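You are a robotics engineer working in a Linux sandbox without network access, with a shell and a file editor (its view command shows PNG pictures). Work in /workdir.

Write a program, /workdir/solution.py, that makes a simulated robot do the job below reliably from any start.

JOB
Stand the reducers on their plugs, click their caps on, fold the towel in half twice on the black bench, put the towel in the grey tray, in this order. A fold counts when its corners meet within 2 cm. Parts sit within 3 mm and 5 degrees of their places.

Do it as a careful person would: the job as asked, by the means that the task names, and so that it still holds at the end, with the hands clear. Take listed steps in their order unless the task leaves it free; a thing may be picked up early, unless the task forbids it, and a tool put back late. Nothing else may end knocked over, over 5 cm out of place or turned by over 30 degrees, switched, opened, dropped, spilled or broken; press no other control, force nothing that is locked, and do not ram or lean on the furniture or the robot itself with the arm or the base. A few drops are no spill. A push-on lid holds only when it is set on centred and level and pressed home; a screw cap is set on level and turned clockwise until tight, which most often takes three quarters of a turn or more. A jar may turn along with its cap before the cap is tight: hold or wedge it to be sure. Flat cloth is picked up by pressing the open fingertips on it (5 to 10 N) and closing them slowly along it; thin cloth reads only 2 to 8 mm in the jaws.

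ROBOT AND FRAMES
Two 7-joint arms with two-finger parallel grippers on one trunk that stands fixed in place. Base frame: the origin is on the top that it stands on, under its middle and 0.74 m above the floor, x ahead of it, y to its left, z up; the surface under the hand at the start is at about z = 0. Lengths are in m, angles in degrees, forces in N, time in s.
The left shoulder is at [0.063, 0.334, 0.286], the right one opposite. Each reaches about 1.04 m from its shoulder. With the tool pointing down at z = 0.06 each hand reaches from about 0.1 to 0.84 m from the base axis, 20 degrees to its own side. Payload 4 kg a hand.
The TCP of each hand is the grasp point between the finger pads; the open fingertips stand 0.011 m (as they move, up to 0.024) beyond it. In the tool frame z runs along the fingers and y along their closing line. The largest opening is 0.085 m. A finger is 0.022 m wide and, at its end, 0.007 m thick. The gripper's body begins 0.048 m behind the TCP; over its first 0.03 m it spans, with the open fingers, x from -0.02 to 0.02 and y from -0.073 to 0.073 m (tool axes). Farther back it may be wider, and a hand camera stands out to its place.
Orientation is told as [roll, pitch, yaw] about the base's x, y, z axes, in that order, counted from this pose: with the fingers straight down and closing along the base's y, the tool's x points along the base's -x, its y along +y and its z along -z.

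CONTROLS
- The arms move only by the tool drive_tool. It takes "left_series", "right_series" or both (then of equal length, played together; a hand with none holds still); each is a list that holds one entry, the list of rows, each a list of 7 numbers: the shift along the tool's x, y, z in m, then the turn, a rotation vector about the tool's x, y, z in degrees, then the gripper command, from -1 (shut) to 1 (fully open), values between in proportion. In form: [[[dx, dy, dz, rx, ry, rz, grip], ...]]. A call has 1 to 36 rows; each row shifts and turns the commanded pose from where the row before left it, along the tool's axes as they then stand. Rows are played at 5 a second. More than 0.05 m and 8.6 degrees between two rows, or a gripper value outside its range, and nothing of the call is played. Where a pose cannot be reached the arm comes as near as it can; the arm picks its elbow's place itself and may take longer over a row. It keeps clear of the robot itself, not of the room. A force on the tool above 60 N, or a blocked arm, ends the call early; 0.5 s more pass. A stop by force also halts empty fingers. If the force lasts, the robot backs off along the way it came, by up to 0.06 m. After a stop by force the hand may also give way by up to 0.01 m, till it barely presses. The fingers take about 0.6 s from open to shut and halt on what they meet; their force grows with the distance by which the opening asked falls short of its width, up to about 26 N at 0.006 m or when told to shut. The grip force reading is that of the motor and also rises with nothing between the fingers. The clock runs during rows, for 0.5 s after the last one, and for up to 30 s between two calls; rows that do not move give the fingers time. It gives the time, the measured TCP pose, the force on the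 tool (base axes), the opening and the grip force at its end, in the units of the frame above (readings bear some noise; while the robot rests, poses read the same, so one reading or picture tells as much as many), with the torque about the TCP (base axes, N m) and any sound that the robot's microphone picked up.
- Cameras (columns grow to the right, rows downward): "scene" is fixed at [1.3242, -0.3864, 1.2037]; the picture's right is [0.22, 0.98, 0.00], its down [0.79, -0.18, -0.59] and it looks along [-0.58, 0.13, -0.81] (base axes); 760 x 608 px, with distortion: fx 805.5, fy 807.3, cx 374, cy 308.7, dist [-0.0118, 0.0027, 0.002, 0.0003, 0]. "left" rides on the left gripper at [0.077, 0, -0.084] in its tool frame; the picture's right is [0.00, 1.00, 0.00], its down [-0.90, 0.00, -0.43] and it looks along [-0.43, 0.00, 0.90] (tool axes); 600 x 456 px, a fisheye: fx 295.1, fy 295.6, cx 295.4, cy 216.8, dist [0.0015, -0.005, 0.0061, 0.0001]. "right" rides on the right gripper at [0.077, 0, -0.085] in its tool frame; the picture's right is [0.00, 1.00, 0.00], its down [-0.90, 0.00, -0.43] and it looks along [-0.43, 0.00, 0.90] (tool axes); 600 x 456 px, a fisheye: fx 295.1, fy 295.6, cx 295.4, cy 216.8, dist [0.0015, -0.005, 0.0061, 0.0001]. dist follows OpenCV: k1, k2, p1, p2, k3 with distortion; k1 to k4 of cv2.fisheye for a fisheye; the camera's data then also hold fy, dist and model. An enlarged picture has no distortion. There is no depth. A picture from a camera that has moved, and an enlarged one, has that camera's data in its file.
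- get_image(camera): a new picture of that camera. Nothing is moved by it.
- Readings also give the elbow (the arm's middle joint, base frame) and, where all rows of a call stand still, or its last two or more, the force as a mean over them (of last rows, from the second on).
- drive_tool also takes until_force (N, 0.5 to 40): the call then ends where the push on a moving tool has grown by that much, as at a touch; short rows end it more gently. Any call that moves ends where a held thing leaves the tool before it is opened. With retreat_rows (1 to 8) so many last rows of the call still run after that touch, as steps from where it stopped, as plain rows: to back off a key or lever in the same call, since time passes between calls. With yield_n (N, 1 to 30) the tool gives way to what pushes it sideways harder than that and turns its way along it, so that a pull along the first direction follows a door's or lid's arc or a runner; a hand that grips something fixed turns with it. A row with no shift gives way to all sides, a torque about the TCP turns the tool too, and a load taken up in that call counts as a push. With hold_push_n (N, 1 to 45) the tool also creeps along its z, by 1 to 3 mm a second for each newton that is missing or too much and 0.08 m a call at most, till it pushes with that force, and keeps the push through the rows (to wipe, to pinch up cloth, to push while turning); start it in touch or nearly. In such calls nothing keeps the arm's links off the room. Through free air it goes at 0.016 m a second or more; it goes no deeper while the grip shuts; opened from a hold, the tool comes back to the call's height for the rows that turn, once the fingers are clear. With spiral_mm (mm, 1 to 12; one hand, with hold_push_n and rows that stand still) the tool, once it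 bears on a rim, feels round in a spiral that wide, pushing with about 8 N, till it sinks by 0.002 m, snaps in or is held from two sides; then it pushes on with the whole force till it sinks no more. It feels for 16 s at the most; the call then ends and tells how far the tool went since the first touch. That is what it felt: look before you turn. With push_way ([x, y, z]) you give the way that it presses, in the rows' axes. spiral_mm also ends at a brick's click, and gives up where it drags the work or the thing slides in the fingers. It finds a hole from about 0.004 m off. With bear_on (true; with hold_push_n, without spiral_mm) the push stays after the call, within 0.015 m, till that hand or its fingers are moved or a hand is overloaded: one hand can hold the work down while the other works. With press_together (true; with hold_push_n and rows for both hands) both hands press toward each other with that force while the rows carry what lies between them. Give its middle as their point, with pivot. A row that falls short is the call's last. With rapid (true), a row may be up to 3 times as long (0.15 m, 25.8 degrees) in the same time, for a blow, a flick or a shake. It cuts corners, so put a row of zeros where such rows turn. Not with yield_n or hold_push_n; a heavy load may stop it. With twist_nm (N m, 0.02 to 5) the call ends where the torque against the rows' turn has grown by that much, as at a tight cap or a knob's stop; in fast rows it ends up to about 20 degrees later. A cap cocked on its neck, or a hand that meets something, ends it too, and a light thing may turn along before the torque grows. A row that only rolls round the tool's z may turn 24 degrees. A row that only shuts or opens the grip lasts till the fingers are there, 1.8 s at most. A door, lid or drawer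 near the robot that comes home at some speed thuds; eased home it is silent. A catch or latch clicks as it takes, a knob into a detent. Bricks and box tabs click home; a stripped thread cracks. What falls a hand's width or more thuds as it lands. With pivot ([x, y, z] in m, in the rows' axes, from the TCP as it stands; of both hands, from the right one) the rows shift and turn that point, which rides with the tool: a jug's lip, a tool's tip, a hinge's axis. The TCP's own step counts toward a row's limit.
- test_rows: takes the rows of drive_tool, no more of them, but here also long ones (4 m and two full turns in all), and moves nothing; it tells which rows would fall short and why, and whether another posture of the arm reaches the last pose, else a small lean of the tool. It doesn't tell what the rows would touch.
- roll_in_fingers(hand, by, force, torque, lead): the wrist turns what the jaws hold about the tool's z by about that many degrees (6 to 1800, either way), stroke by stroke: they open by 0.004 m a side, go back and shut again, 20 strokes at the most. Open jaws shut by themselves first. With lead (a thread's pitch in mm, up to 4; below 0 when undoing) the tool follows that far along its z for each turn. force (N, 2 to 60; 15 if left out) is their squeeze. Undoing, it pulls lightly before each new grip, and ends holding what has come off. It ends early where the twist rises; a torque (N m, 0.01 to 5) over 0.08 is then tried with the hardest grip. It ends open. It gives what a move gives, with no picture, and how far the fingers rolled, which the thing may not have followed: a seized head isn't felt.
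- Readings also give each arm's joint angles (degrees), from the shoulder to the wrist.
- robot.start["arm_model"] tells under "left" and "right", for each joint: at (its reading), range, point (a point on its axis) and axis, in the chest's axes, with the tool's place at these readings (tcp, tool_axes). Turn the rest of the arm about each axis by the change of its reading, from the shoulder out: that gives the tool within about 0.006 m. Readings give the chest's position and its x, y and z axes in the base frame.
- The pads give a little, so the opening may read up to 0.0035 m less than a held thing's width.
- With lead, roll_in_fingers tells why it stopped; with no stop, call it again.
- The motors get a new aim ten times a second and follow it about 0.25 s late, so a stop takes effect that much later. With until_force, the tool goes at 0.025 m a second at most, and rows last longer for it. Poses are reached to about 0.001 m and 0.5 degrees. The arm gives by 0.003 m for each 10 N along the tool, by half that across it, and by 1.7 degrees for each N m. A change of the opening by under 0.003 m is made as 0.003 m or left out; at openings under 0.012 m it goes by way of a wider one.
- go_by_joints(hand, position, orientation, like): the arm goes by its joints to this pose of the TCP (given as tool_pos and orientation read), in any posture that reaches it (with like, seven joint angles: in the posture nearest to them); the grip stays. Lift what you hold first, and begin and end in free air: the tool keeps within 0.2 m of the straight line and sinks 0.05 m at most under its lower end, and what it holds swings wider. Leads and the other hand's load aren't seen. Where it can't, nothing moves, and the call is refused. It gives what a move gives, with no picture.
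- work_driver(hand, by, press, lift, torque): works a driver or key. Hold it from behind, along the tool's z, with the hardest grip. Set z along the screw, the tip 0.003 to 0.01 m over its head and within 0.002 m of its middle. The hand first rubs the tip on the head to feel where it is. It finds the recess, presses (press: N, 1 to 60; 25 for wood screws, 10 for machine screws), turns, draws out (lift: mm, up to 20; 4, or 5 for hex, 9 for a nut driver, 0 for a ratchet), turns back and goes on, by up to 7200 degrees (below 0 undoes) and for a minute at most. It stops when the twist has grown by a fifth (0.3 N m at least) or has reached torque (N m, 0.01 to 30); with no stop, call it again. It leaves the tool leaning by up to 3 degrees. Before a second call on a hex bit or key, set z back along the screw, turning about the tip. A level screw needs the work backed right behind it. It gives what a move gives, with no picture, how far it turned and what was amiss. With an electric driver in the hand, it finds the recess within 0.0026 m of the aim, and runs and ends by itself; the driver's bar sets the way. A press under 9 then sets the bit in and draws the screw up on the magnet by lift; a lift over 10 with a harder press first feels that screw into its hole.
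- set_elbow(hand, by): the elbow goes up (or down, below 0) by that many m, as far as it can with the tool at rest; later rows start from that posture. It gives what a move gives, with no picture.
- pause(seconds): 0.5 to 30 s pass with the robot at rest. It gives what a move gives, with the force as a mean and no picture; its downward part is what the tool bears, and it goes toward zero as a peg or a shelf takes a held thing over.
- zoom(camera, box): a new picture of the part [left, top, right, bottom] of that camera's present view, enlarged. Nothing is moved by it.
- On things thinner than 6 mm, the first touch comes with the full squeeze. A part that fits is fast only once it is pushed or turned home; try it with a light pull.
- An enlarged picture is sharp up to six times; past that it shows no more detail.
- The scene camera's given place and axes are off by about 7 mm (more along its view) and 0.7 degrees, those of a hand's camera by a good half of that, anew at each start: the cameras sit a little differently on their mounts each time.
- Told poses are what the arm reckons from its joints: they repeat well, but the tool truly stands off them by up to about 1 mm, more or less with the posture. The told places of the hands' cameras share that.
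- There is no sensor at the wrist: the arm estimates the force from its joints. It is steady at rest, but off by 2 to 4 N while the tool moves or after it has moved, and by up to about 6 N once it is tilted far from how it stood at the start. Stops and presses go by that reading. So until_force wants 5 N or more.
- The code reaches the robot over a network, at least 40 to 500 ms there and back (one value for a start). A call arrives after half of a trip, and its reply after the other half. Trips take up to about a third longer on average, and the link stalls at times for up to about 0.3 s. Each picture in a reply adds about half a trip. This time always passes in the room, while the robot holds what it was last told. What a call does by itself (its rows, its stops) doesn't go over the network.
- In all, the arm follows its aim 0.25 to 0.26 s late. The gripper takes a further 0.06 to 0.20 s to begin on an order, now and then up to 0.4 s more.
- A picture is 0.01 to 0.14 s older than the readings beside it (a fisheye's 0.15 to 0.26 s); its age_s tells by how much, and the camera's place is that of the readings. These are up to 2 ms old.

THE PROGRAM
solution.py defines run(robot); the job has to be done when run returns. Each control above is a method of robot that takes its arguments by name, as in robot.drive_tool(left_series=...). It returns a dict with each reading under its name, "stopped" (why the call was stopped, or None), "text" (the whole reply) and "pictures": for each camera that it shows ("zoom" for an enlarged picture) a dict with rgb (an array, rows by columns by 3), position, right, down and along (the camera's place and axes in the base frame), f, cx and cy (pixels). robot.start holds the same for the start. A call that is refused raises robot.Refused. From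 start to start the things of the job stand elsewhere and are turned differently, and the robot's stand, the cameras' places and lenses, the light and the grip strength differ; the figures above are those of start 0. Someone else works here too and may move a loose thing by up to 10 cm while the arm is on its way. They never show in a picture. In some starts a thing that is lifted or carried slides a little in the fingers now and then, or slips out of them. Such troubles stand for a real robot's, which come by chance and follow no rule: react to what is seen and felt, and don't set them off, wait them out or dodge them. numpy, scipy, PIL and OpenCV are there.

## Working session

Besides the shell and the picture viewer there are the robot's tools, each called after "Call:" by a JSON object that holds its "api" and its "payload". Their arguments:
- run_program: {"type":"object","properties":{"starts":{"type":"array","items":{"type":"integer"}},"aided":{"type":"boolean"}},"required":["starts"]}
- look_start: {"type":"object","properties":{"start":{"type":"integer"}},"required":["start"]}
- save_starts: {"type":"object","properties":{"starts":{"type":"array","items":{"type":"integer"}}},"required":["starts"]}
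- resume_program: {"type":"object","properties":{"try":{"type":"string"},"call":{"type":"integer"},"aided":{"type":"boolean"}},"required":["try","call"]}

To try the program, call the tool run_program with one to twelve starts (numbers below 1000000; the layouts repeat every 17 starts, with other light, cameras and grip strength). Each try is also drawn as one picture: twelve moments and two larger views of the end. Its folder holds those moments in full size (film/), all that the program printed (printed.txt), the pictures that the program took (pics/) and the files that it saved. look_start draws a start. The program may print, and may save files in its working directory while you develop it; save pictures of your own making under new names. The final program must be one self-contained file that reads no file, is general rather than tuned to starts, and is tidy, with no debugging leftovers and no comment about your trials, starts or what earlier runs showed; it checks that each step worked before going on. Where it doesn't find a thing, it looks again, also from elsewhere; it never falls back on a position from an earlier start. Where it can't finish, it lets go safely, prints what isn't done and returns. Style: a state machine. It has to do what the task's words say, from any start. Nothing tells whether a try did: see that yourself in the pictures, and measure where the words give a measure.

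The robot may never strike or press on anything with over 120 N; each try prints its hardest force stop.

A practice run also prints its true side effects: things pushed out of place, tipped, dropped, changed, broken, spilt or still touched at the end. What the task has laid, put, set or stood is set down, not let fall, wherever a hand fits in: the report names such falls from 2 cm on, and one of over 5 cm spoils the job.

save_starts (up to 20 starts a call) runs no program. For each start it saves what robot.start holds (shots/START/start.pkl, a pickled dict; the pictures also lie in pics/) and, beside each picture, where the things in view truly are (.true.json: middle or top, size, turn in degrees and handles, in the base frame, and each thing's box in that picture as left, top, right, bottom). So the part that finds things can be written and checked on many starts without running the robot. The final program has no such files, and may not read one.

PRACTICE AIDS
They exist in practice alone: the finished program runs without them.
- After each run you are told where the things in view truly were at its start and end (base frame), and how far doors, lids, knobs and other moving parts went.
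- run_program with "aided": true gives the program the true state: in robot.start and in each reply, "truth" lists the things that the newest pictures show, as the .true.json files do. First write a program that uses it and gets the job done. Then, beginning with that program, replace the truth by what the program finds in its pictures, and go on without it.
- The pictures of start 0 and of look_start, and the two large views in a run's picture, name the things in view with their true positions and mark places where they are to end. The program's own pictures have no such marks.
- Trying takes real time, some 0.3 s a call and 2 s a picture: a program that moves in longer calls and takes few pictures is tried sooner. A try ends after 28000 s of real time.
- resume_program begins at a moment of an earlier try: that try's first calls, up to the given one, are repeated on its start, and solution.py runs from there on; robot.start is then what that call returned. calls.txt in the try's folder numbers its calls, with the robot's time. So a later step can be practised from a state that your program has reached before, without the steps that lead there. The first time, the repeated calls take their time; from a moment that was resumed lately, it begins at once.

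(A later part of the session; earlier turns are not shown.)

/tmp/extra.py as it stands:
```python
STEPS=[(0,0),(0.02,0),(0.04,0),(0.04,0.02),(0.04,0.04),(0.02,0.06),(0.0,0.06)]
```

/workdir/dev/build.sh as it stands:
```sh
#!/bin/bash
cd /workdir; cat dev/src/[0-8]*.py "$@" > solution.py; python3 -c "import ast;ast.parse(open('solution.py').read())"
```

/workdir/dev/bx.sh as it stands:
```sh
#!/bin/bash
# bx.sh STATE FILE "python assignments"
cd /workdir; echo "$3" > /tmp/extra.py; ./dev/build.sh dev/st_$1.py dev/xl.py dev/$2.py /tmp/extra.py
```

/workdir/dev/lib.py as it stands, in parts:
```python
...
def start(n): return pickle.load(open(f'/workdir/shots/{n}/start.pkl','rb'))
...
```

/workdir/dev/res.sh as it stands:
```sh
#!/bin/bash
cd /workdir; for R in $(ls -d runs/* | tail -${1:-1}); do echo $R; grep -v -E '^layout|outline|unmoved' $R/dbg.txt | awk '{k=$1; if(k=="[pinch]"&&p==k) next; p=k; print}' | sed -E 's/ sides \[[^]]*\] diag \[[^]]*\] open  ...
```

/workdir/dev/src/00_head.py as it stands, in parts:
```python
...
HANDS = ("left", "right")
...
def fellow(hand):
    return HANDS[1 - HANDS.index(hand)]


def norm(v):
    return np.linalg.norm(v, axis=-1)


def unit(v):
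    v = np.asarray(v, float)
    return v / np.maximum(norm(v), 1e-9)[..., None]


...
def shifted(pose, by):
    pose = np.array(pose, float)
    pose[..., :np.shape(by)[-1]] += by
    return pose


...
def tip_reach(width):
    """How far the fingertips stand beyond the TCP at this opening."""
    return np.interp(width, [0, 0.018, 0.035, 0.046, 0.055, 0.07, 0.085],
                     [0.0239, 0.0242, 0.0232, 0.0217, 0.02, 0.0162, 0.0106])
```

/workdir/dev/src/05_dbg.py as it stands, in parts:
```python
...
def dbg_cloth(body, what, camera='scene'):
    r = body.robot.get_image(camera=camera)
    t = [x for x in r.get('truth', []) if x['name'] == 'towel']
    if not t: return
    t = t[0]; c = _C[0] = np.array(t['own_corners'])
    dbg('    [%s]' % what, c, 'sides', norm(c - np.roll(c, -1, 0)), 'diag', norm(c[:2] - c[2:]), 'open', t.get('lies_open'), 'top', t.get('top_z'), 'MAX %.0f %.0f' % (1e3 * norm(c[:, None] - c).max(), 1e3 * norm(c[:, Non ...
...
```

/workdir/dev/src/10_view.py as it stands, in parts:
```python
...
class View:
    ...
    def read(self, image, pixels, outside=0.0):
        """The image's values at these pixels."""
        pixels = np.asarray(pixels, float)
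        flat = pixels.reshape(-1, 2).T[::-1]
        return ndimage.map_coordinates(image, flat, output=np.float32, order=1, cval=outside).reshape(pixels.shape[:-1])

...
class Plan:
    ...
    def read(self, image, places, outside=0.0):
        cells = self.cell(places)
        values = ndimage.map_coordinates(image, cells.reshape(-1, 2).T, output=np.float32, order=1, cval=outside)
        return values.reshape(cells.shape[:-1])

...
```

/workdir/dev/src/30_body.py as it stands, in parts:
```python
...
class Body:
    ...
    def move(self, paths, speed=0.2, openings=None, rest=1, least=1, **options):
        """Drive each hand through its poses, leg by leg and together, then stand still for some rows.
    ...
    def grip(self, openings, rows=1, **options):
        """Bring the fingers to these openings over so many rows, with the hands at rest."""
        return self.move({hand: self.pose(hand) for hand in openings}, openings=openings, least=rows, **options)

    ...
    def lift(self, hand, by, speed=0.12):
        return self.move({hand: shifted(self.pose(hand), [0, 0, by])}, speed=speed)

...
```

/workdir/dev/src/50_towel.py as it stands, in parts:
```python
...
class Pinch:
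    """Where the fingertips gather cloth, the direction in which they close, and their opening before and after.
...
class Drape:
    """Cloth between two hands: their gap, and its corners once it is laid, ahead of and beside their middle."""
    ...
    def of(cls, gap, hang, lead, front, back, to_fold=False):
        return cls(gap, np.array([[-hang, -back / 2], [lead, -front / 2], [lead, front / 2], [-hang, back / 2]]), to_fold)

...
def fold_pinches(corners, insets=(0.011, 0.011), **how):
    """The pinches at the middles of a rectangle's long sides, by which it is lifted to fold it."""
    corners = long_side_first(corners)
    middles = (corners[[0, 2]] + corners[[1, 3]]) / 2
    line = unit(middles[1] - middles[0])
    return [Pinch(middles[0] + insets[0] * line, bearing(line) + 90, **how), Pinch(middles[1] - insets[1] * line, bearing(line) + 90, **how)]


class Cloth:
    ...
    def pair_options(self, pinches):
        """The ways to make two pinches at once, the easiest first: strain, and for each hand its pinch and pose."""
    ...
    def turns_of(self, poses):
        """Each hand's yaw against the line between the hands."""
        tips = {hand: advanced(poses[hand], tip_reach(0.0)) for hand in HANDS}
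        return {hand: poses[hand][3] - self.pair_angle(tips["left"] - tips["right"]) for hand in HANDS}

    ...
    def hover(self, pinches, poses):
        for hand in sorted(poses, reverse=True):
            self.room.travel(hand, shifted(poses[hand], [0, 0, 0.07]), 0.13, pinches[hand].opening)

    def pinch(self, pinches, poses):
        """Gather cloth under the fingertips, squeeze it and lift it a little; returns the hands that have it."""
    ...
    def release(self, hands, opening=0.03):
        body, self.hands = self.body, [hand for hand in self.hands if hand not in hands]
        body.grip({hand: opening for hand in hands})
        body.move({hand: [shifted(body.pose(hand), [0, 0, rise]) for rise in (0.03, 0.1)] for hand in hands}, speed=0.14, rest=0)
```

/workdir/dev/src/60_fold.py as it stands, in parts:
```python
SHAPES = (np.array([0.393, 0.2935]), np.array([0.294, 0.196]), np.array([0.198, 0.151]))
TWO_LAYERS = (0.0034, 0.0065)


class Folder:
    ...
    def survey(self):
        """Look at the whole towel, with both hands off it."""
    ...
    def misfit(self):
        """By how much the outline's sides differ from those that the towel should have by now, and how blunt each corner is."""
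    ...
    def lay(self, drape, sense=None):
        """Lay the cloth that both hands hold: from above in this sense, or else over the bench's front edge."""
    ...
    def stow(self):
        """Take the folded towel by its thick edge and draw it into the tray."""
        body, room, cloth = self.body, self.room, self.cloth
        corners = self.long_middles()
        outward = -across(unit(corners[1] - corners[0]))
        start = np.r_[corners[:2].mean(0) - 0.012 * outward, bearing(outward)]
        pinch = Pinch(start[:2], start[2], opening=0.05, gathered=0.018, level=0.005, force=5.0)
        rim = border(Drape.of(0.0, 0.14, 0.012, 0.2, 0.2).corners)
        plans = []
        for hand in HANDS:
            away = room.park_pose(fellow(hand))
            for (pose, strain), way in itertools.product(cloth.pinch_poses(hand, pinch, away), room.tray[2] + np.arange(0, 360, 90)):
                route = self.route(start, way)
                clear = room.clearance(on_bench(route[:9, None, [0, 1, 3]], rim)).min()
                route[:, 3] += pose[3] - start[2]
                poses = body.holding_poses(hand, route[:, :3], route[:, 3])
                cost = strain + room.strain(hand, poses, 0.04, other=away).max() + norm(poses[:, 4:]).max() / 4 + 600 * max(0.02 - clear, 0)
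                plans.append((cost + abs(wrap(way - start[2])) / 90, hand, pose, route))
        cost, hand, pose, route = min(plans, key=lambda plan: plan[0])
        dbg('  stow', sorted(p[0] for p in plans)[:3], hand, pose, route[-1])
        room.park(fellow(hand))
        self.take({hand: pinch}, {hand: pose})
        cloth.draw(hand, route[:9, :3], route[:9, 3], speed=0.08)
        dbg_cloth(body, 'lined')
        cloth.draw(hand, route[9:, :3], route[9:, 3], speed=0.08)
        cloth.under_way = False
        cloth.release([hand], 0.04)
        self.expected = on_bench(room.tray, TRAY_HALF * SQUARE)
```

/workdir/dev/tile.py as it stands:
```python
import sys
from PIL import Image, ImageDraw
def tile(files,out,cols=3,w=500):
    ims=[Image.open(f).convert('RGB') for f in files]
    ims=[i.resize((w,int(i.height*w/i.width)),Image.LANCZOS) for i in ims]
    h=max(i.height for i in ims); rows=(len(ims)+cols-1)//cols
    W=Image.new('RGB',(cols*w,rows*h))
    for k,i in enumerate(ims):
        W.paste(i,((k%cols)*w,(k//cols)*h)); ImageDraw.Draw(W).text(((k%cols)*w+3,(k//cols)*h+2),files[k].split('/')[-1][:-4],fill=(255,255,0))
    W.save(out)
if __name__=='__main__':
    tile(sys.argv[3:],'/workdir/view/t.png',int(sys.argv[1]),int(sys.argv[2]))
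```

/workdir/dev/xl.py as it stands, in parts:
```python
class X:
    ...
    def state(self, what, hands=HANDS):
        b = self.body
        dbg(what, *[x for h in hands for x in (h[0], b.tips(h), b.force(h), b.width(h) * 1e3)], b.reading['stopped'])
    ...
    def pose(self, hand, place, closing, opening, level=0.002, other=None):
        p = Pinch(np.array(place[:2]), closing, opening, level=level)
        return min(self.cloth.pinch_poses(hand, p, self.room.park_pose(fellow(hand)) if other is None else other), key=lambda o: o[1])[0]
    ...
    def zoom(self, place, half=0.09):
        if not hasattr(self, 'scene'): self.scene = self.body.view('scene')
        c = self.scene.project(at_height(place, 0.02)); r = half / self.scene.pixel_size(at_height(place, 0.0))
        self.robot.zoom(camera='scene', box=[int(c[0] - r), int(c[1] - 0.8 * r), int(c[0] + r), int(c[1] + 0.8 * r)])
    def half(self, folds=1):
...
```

Call:
{"api": "resume_program", "payload": {"try": "082_start113", "call": 463, "aided": true}}

```text
start 113: the program ran to its end; ended at 739 s after 35 calls; force stops 0; side effects: glass cloth is still touched; picture: runs/083_start113/film.png
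truly, at the start (base frame, m): large reducer middle [0.718, -0.266, 0.023], turned -178.0 degrees; large reducer middle [0.658, -0.332, 0.023], turned 124.0 degrees; large reducer middle [0.396, -0.272, 0.023], turned 32.0 degrees; small reducer middle [0.737, -0.41, 0.02], turned -36.0 degrees; small reducer middle [0.765, -0.474, 0.02], turned -149.0 degrees; small reducer middle [0.603, -0.24, 0.02], turned 108.0 degrees; red dust cap middle [0.475, -0.116, 0.006], turned -170.0 degrees; red dust cap middle [0.558, -0.182, 0.006], turned -144.0 degrees; red dust cap middle [0.467, -0.222, 0.006], turned 101.0 degrees; yellow dust cap middle [0.665, -0.175, 0.006], turned 113.0 degrees; yellow dust cap middle [0.471, -0.02, 0.006], turned -111.0 degrees; yellow dust cap middle [0.571, -0.087, 0.006], turned 61.0 degrees; towel middle [0.303, -0.138, 0.022], its own corners [[0.373, -0.204, 0.001], [0.292, -0.221, 0.001], [0.263, -0.143, 0.025], [0.309, -0.012, 0.001]], 26% lying open; black bench top [0.305, -0.26, 0.0], turned 135.0 degrees; towel tray top [0.151, 0.117, 0.004], turned 134.0 degrees; fittings leaflet middle [0.408, -0.551, 0.133], turned 130.0 degrees
truly, at the end (base frame, m): large reducer middle [0.558, -0.468, 0.035], turned -177.0 degrees; large reducer middle [0.505, -0.415, 0.035], turned 113.0 degrees; large reducer middle [0.611, -0.521, 0.035], turned 25.0 degrees; small reducer middle [0.609, -0.417, 0.032], turned 7.0 degrees; small reducer middle [0.662, -0.469, 0.032], turned -136.0 degrees; small reducer middle [0.556, -0.364, 0.032], turned 148.0 degrees; red dust cap middle [0.611, -0.521, 0.054], turned -172.0 degrees; red dust cap middle [0.558, -0.468, 0.054], turned -168.0 degrees; red dust cap middle [0.505, -0.415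, 0.054], turned 97.0 degrees; yellow dust cap middle [0.556, -0.364, 0.049], turned 110.0 degrees; yellow dust cap middle [0.662, -0.469, 0.049], turned -115.0 degrees; yellow dust cap middle [0.609, -0.417, 0.049], turned 57.0 degrees; towel middle [0.383, -0.171, 0.005], its own corners [[0.314, -0.04, 0.017], [0.531, -0.142, 0.009], [0.538, -0.147, 0.001], [0.317, -0.038, 0.001]], 43% lying open; black bench top [0.305, -0.26, 0.0], turned 135.0 degrees; towel tray top [0.151, 0.117, 0.004], turned 134.0 degrees; fittings leaflet middle [0.408, -0.551, 0.133], turned 130.0 degrees
```

```bash
cd /workdir; ./dev/res.sh 1; R=$(ls -d runs/* | tail -1); ls $R/pics | grep png | tail -22 | tr '\n' ' '; python3 dev/tile.py 4 450 $(ls $R/pics/*zoom*.png | tail -8)
```

```text
runs/083_start113
  shape 1 sides [1.5 4.0 7.9 3.6] skew 541 stray 1.9 blunt [3.4 -2.0 6.7 6.0] [[231 -144] [500 -267] [586 -087] [312 039]]
    [start] [[313 030 016] [577 -088 008] [584 -093 001] [316 030 001]] top 016 MAX 298 298
11.2 right {'left': array([ 4.34325585e-01, -5.58106486e-02,  2.23777778e-02,  2.45285466e+02,
        00000000e+00,  00000000e+00]), 'right': array([ 3.69622887e-01, -1.96390456e-01,  2.23777778e-02,  6.52854657e+01,
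        00000000e+00,  00000000e+00])}
  pressed r [370 -196 022 65.6 100 200] [-300 -300 5.9]
  pinched [right] [2.3]
0 0 2.3
    [up] [[308 014 017] [570 -103 008] [576 -108 001] [311 016 001]] top 031 MAX 295 294
020 0 2.3
    [up] [[307 006 017] [566 -109 008] [572 -114 001] [310 009 001]] top 052 MAX 291 291
040 0 2.3
    [up] [[307 -002 017] [559 -118 009] [565 -124 001] [309 000 001]] top 070 MAX 286 285
040 020 2.3
    [up] [[310 -016 017] [547 -127 009] [554 -132 001] [313 -014 001]] top 071 MAX 271 270
040 040 2.3
    [up] [[312 -033 017] [535 -139 009] [542 -144 001] [315 -031 001]] top 071 MAX 256 255
020 060 2.3
    [up] [[314 -041 017] [529 -143 009] [536 -148 001] [317 -038 001]] top 050 MAX 247 246
000 060 2.3
    [up] [[314 -040 017] [531 -142 009] [538 -147 001] [317 -038 001]] top 035 MAX 249 248
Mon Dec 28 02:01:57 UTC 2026
515_right.png 516_right.png 517_scene.png 518_scene.png 521_scene.png 522_zoom.png 531_zoom.png 532_left.png 534_zoom.png 535_left.png 537_zoom.png 538_left.png 540_zoom.png 541_left.png 543_zoom.png 544_left.png 546_zoom.png 547_left.png 549_zoom.png 550_left.png 
```

View /workdir/view/t.png

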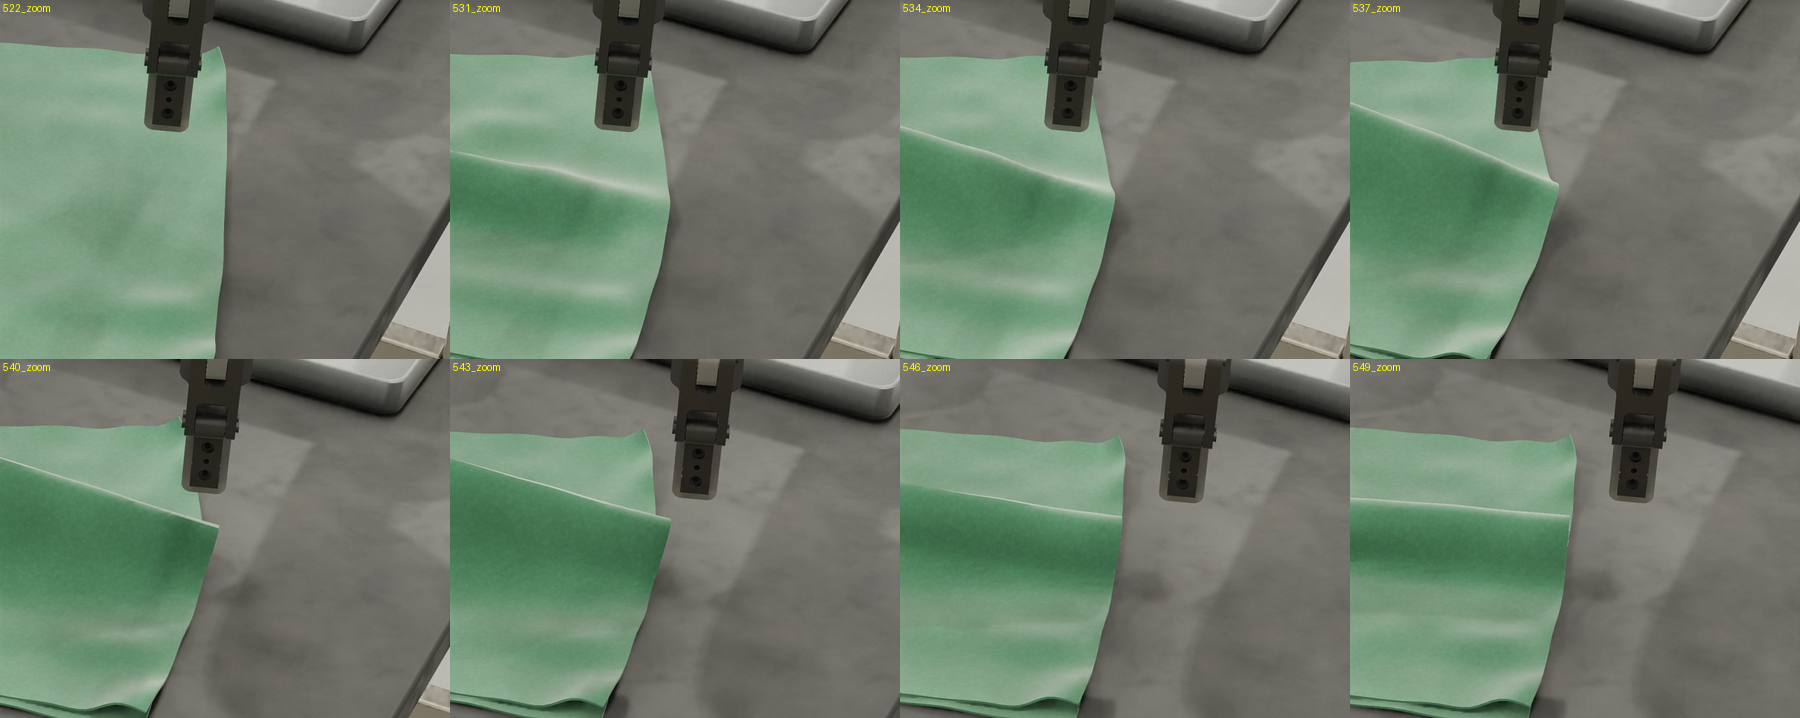

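```bash
cd /workdir/dev; python3 - <<'E'
def sub(f, a, b):
    s = open('src/' + f).read(); assert s.count(a) == 1, (f, a[:60], s.count(a)); open('src/' + f, 'w').write(s.replace(a, b))
sub('60_fold.py', "        pinch = Pinch(start[:2], start[2], opening=0.05, gathered=0.018, level=0.005, force=5.0)\n",
 "        pinch = Pinch(start[:2] + SWEEP * outward, start[2] + 180, opening=STOW_GATHER + 2 * SWEEP, gathered=STOW_GATHER, level=0.006, drift=SWEEP, rise=0.001)\n")
sub('60_fold.py', "corners[:2].mean(0) - 0.012 * outward,", "corners[:2].mean(0) - (STOW_BITE - STOW_GATHER / 2) * outward,")
sub('60_fold.py', "TWO_LAYERS = (0.0034, 0.0065)\n", "TWO_LAYERS = (0.0034, 0.0065)\nSWEEP, STOW_BITE, STOW_GATHER = 0.013, 0.03, 0.014\n")
E
cat > x17.py <<'E'
H, D, INSET, OPENING, PRESS, STOW, LEAD, TIPZ = 0.04, 0.05, 0.022, 0.05, True, True, 0.022, 0.006
def run(robot):
    x = X(robot); f, cloth, body = x.f, x.cloth, x.body
    corners = x.half()
    pinches = fold_pinches(corners, (0.01, INSET), opening=0.053, gathered=0.01, rise=0.0015)
    strain, shared, poses = cloth.pair_options(pinches)[0]
    closed = next(h for h in HANDS if shared[h] is pinches[0]); hand = fellow(closed)
    cloth.hover(shared, poses)
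    out = unit(pinches[0].place - pinches[1].place); edge = corners[2:].mean(0)
    cloth.pinch(shared, {closed: poses[closed]})
    base = body.pose(closed)
    poses[hand] = shifted(poses[hand], (D - 0.002) * out); shared[hand].place = shared[hand].place + (D - 0.002) * out; shared[hand].opening = OPENING
    up = shifted(poses[hand], [0, 0, 0.07])
    body.move({closed: [shifted(base, [0, 0, H]), shifted(base, [*(0.7 * D * out), H]), shifted(base, [*(D * out), 0])], hand: [body.pose(hand), up, up]}, speed=0.06, openings={hand: OPENING})
    dbg_cloth(body, 'ridge', hand); x.zoom(edge + D * out, 0.08)
    if PRESS:
        cloth.pinch(shared, {hand: poses[hand]})
    else:
        body.move({hand: shifted(poses[hand], [0, 0, TIPZ - 0.002])}, speed=0.08)
        body.move({hand: shifted(poses[hand], [0, 0, TIPZ - 0.002 + tip_reach(0) - tip_reach(OPENING)])}, openings={hand: 0.01}, least=5, rest=0)
        body.grip({hand: 0.0}, rest=0); body.lift(hand, 0.01)
        cloth.hands = list(HANDS); cloth.turns = cloth.turns_of({h: body.pose(h) for h in HANDS})
    x.state('both'); dbg_cloth(body, 'pinched', hand); x.zoom(edge + D * out, 0.08)
    length, width = SHAPES[1]
    drape = Drape.of(norm(pinches[0].place - pinches[1].place + (D - 0.002) * out) - 0.002, length / 2 - LEAD, LEAD, width, width)
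    f.lay(drape); cloth.release(HANDS, 0.04); f.folds = 2
    f.survey(); f.misfit()
    if STOW:
        f.stow(); f.survey(); f.misfit(); x.zoom(x.corners().mean(0), 0.06)
E
./bx.sh 082_start113 x17 ""
```

```text
(no output)
```

Call:
{"api": "resume_program", "payload": {"try": "082_start113", "call": 463, "aided": true}}

```text
start 113: the program ran to its end; ended at 808 s after 58 calls; force stops 0; side effects: none; picture: runs/084_start113/film.png
truly, at the start (base frame, m): large reducer middle [0.718, -0.266, 0.023], turned -178.0 degrees; large reducer middle [0.658, -0.332, 0.023], turned 124.0 degrees; large reducer middle [0.396, -0.272, 0.023], turned 32.0 degrees; small reducer middle [0.737, -0.41, 0.02], turned -36.0 degrees; small reducer middle [0.765, -0.474, 0.02], turned -149.0 degrees; small reducer middle [0.603, -0.24, 0.02], turned 108.0 degrees; red dust cap middle [0.475, -0.116, 0.006], turned -170.0 degrees; red dust cap middle [0.558, -0.182, 0.006], turned -144.0 degrees; red dust cap middle [0.467, -0.222, 0.006], turned 101.0 degrees; yellow dust cap middle [0.665, -0.175, 0.006], turned 113.0 degrees; yellow dust cap middle [0.471, -0.02, 0.006], turned -111.0 degrees; yellow dust cap middle [0.571, -0.087, 0.006], turned 61.0 degrees; towel middle [0.303, -0.138, 0.022], its own corners [[0.373, -0.204, 0.001], [0.292, -0.221, 0.001], [0.263, -0.143, 0.025], [0.309, -0.012, 0.001]], 26% lying open; black bench top [0.305, -0.26, 0.0], turned 135.0 degrees; towel tray top [0.151, 0.117, 0.004], turned 134.0 degrees; fittings leaflet middle [0.408, -0.551, 0.133], turned 130.0 degrees
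truly, at the end (base frame, m): large reducer middle [0.558, -0.468, 0.035], turned -177.0 degrees; large reducer middle [0.505, -0.415, 0.035], turned 113.0 degrees; large reducer middle [0.611, -0.521, 0.035], turned 25.0 degrees; small reducer middle [0.609, -0.417, 0.032], turned 7.0 degrees; small reducer middle [0.662, -0.469, 0.032], turned -136.0 degrees; small reducer middle [0.556, -0.364, 0.032], turned 148.0 degrees; red dust cap middle [0.611, -0.521, 0.054], turned -172.0 degrees; red dust cap middle [0.558, -0.468, 0.054], turned -168.0 degrees; red dust cap middle [0.505, -0.415, 0.054], turned 97.0 degrees; yellow dust cap middle [0.556, -0.364, 0.049], turned 110.0 degrees; yellow dust cap middle [0.662, -0.469, 0.049], turned -115.0 degrees; yellow dust cap middle [0.609, -0.417, 0.049], turned 57.0 degrees; towel middle [0.162, 0.115, 0.009], its own corners [[0.272, 0.149, 0.005], [0.261, 0.123, 0.014], [0.287, 0.107, 0.005], [0.267, 0.148, 0.015]], 28% lying open; black bench top [0.305, -0.26, 0.0], turned 135.0 degrees; towel tray top [0.151, 0.117, 0.004], turned 134.0 degrees; grey tray middle [0.151, 0.117, 0.013], turned 134.0 degrees
```

```bash
cd /workdir; ./dev/res.sh 1; R=$(ls -d runs/* | tail -1); python3 dev/tile.py 5 380 $(ls $R/pics/*zoom*.png | tail -3) $R/outline*.png
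```

```text
runs/084_start113
  shape 1 sides [1.4 4.1 8.3 3.4] skew 670 stray 1.9 blunt [3.2 -2.0 7.2 6.1] [[231 -144] [500 -267] [587 -087] [311 039]]
    [start] [[313 030 016] [577 -088 008] [584 -093 001] [316 030 001]] top 016 MAX 298 298
  pressed r [369 -196 022 65.3 -100 000] [400 -1.0 5.0]
  pinched [right] [2.9]
    [ridge] [[315 -027 017] [538 -134 008] [545 -139 001] [317 -025 001]] top 036 MAX 256 256
  pressed l [420 -089 024 244.9 -500 -200] [-2.5 2.3 6.2]
  pinched [left] [15.7]
both l [420 -088 014] [-1.3 2.4 -400] 15.7 r [348 -242 014] [400 -1.0 700] 2.3 None
    [pinched] [[329 -023 016] [529 -120 009] [539 -127 001] [331 -022 001]] top 047 MAX 235 234
  lay 7.8 [446 -156 209.2] 166
  via [384 -165 127 64.8 166] [0]
  carried [680 -026 156 119.2 166] miss [-032 -297 591 046 664] [13.7 2.3] None
    [hang] [[609 056 049] [641 068 047] [635 056 020] [626 067 048]] top 189 MAX 39 34
  carried [446 -157 009 119.1 167] miss [-043 -532 950 -078 1.0] [5.2 2.3] None
    [laid] [[462 -008 001] [485 -009 007] [505 -002 001] [462 -013 011]] top 044 MAX 45 44
    [survey] [[464 -007 001] [490 -007 006] [507 -001 001] [464 -012 011]] top 036 MAX 45 44
  shape 2 sides [900 388 14.5 19.1] skew -7.6 stray 9.5 blunt [1.4 11.0 1.9 21.5] [[363 -082] [474 -247] [604 -169] [501 016]]
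  stow [12.9 22.2 88.5] left [427 -159 029 124.1 000 000] [106 166 014 44.2]
  pressed l [427 -160 027 124.1 300 000] [-500 1.7 4.1]
  pinched [left] [2.0]
    [pinch] [[463 -004 001] [486 -005 007] [504 003 001] [463 -009 011]] top 037 MAX 44 43
  drawn [276 -010 039 44.1 -200 100] miss [-220 -386 -200] 2.0 None
    [lined] [[434 -010 001] [427 -035 010] [450 -048 001] [429 -011 011]] top 036 MAX 44 43
  drawn [108 159 037 44.3 -8.2 -14.8] miss [315 -101 -266] 2.0 None
    [survey] [[272 149 005] [261 123 014] [287 107 005] [267 148 015]] top 028 MAX 47 46
  shape 2 sides [7.3 31.4 7.7 -223] skew -14.9 stray 18.5 blunt [3.3 22.8 10.8 15.0] [[149 -012] [306 120] [172 243] [037 089]]
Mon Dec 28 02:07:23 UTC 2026
```

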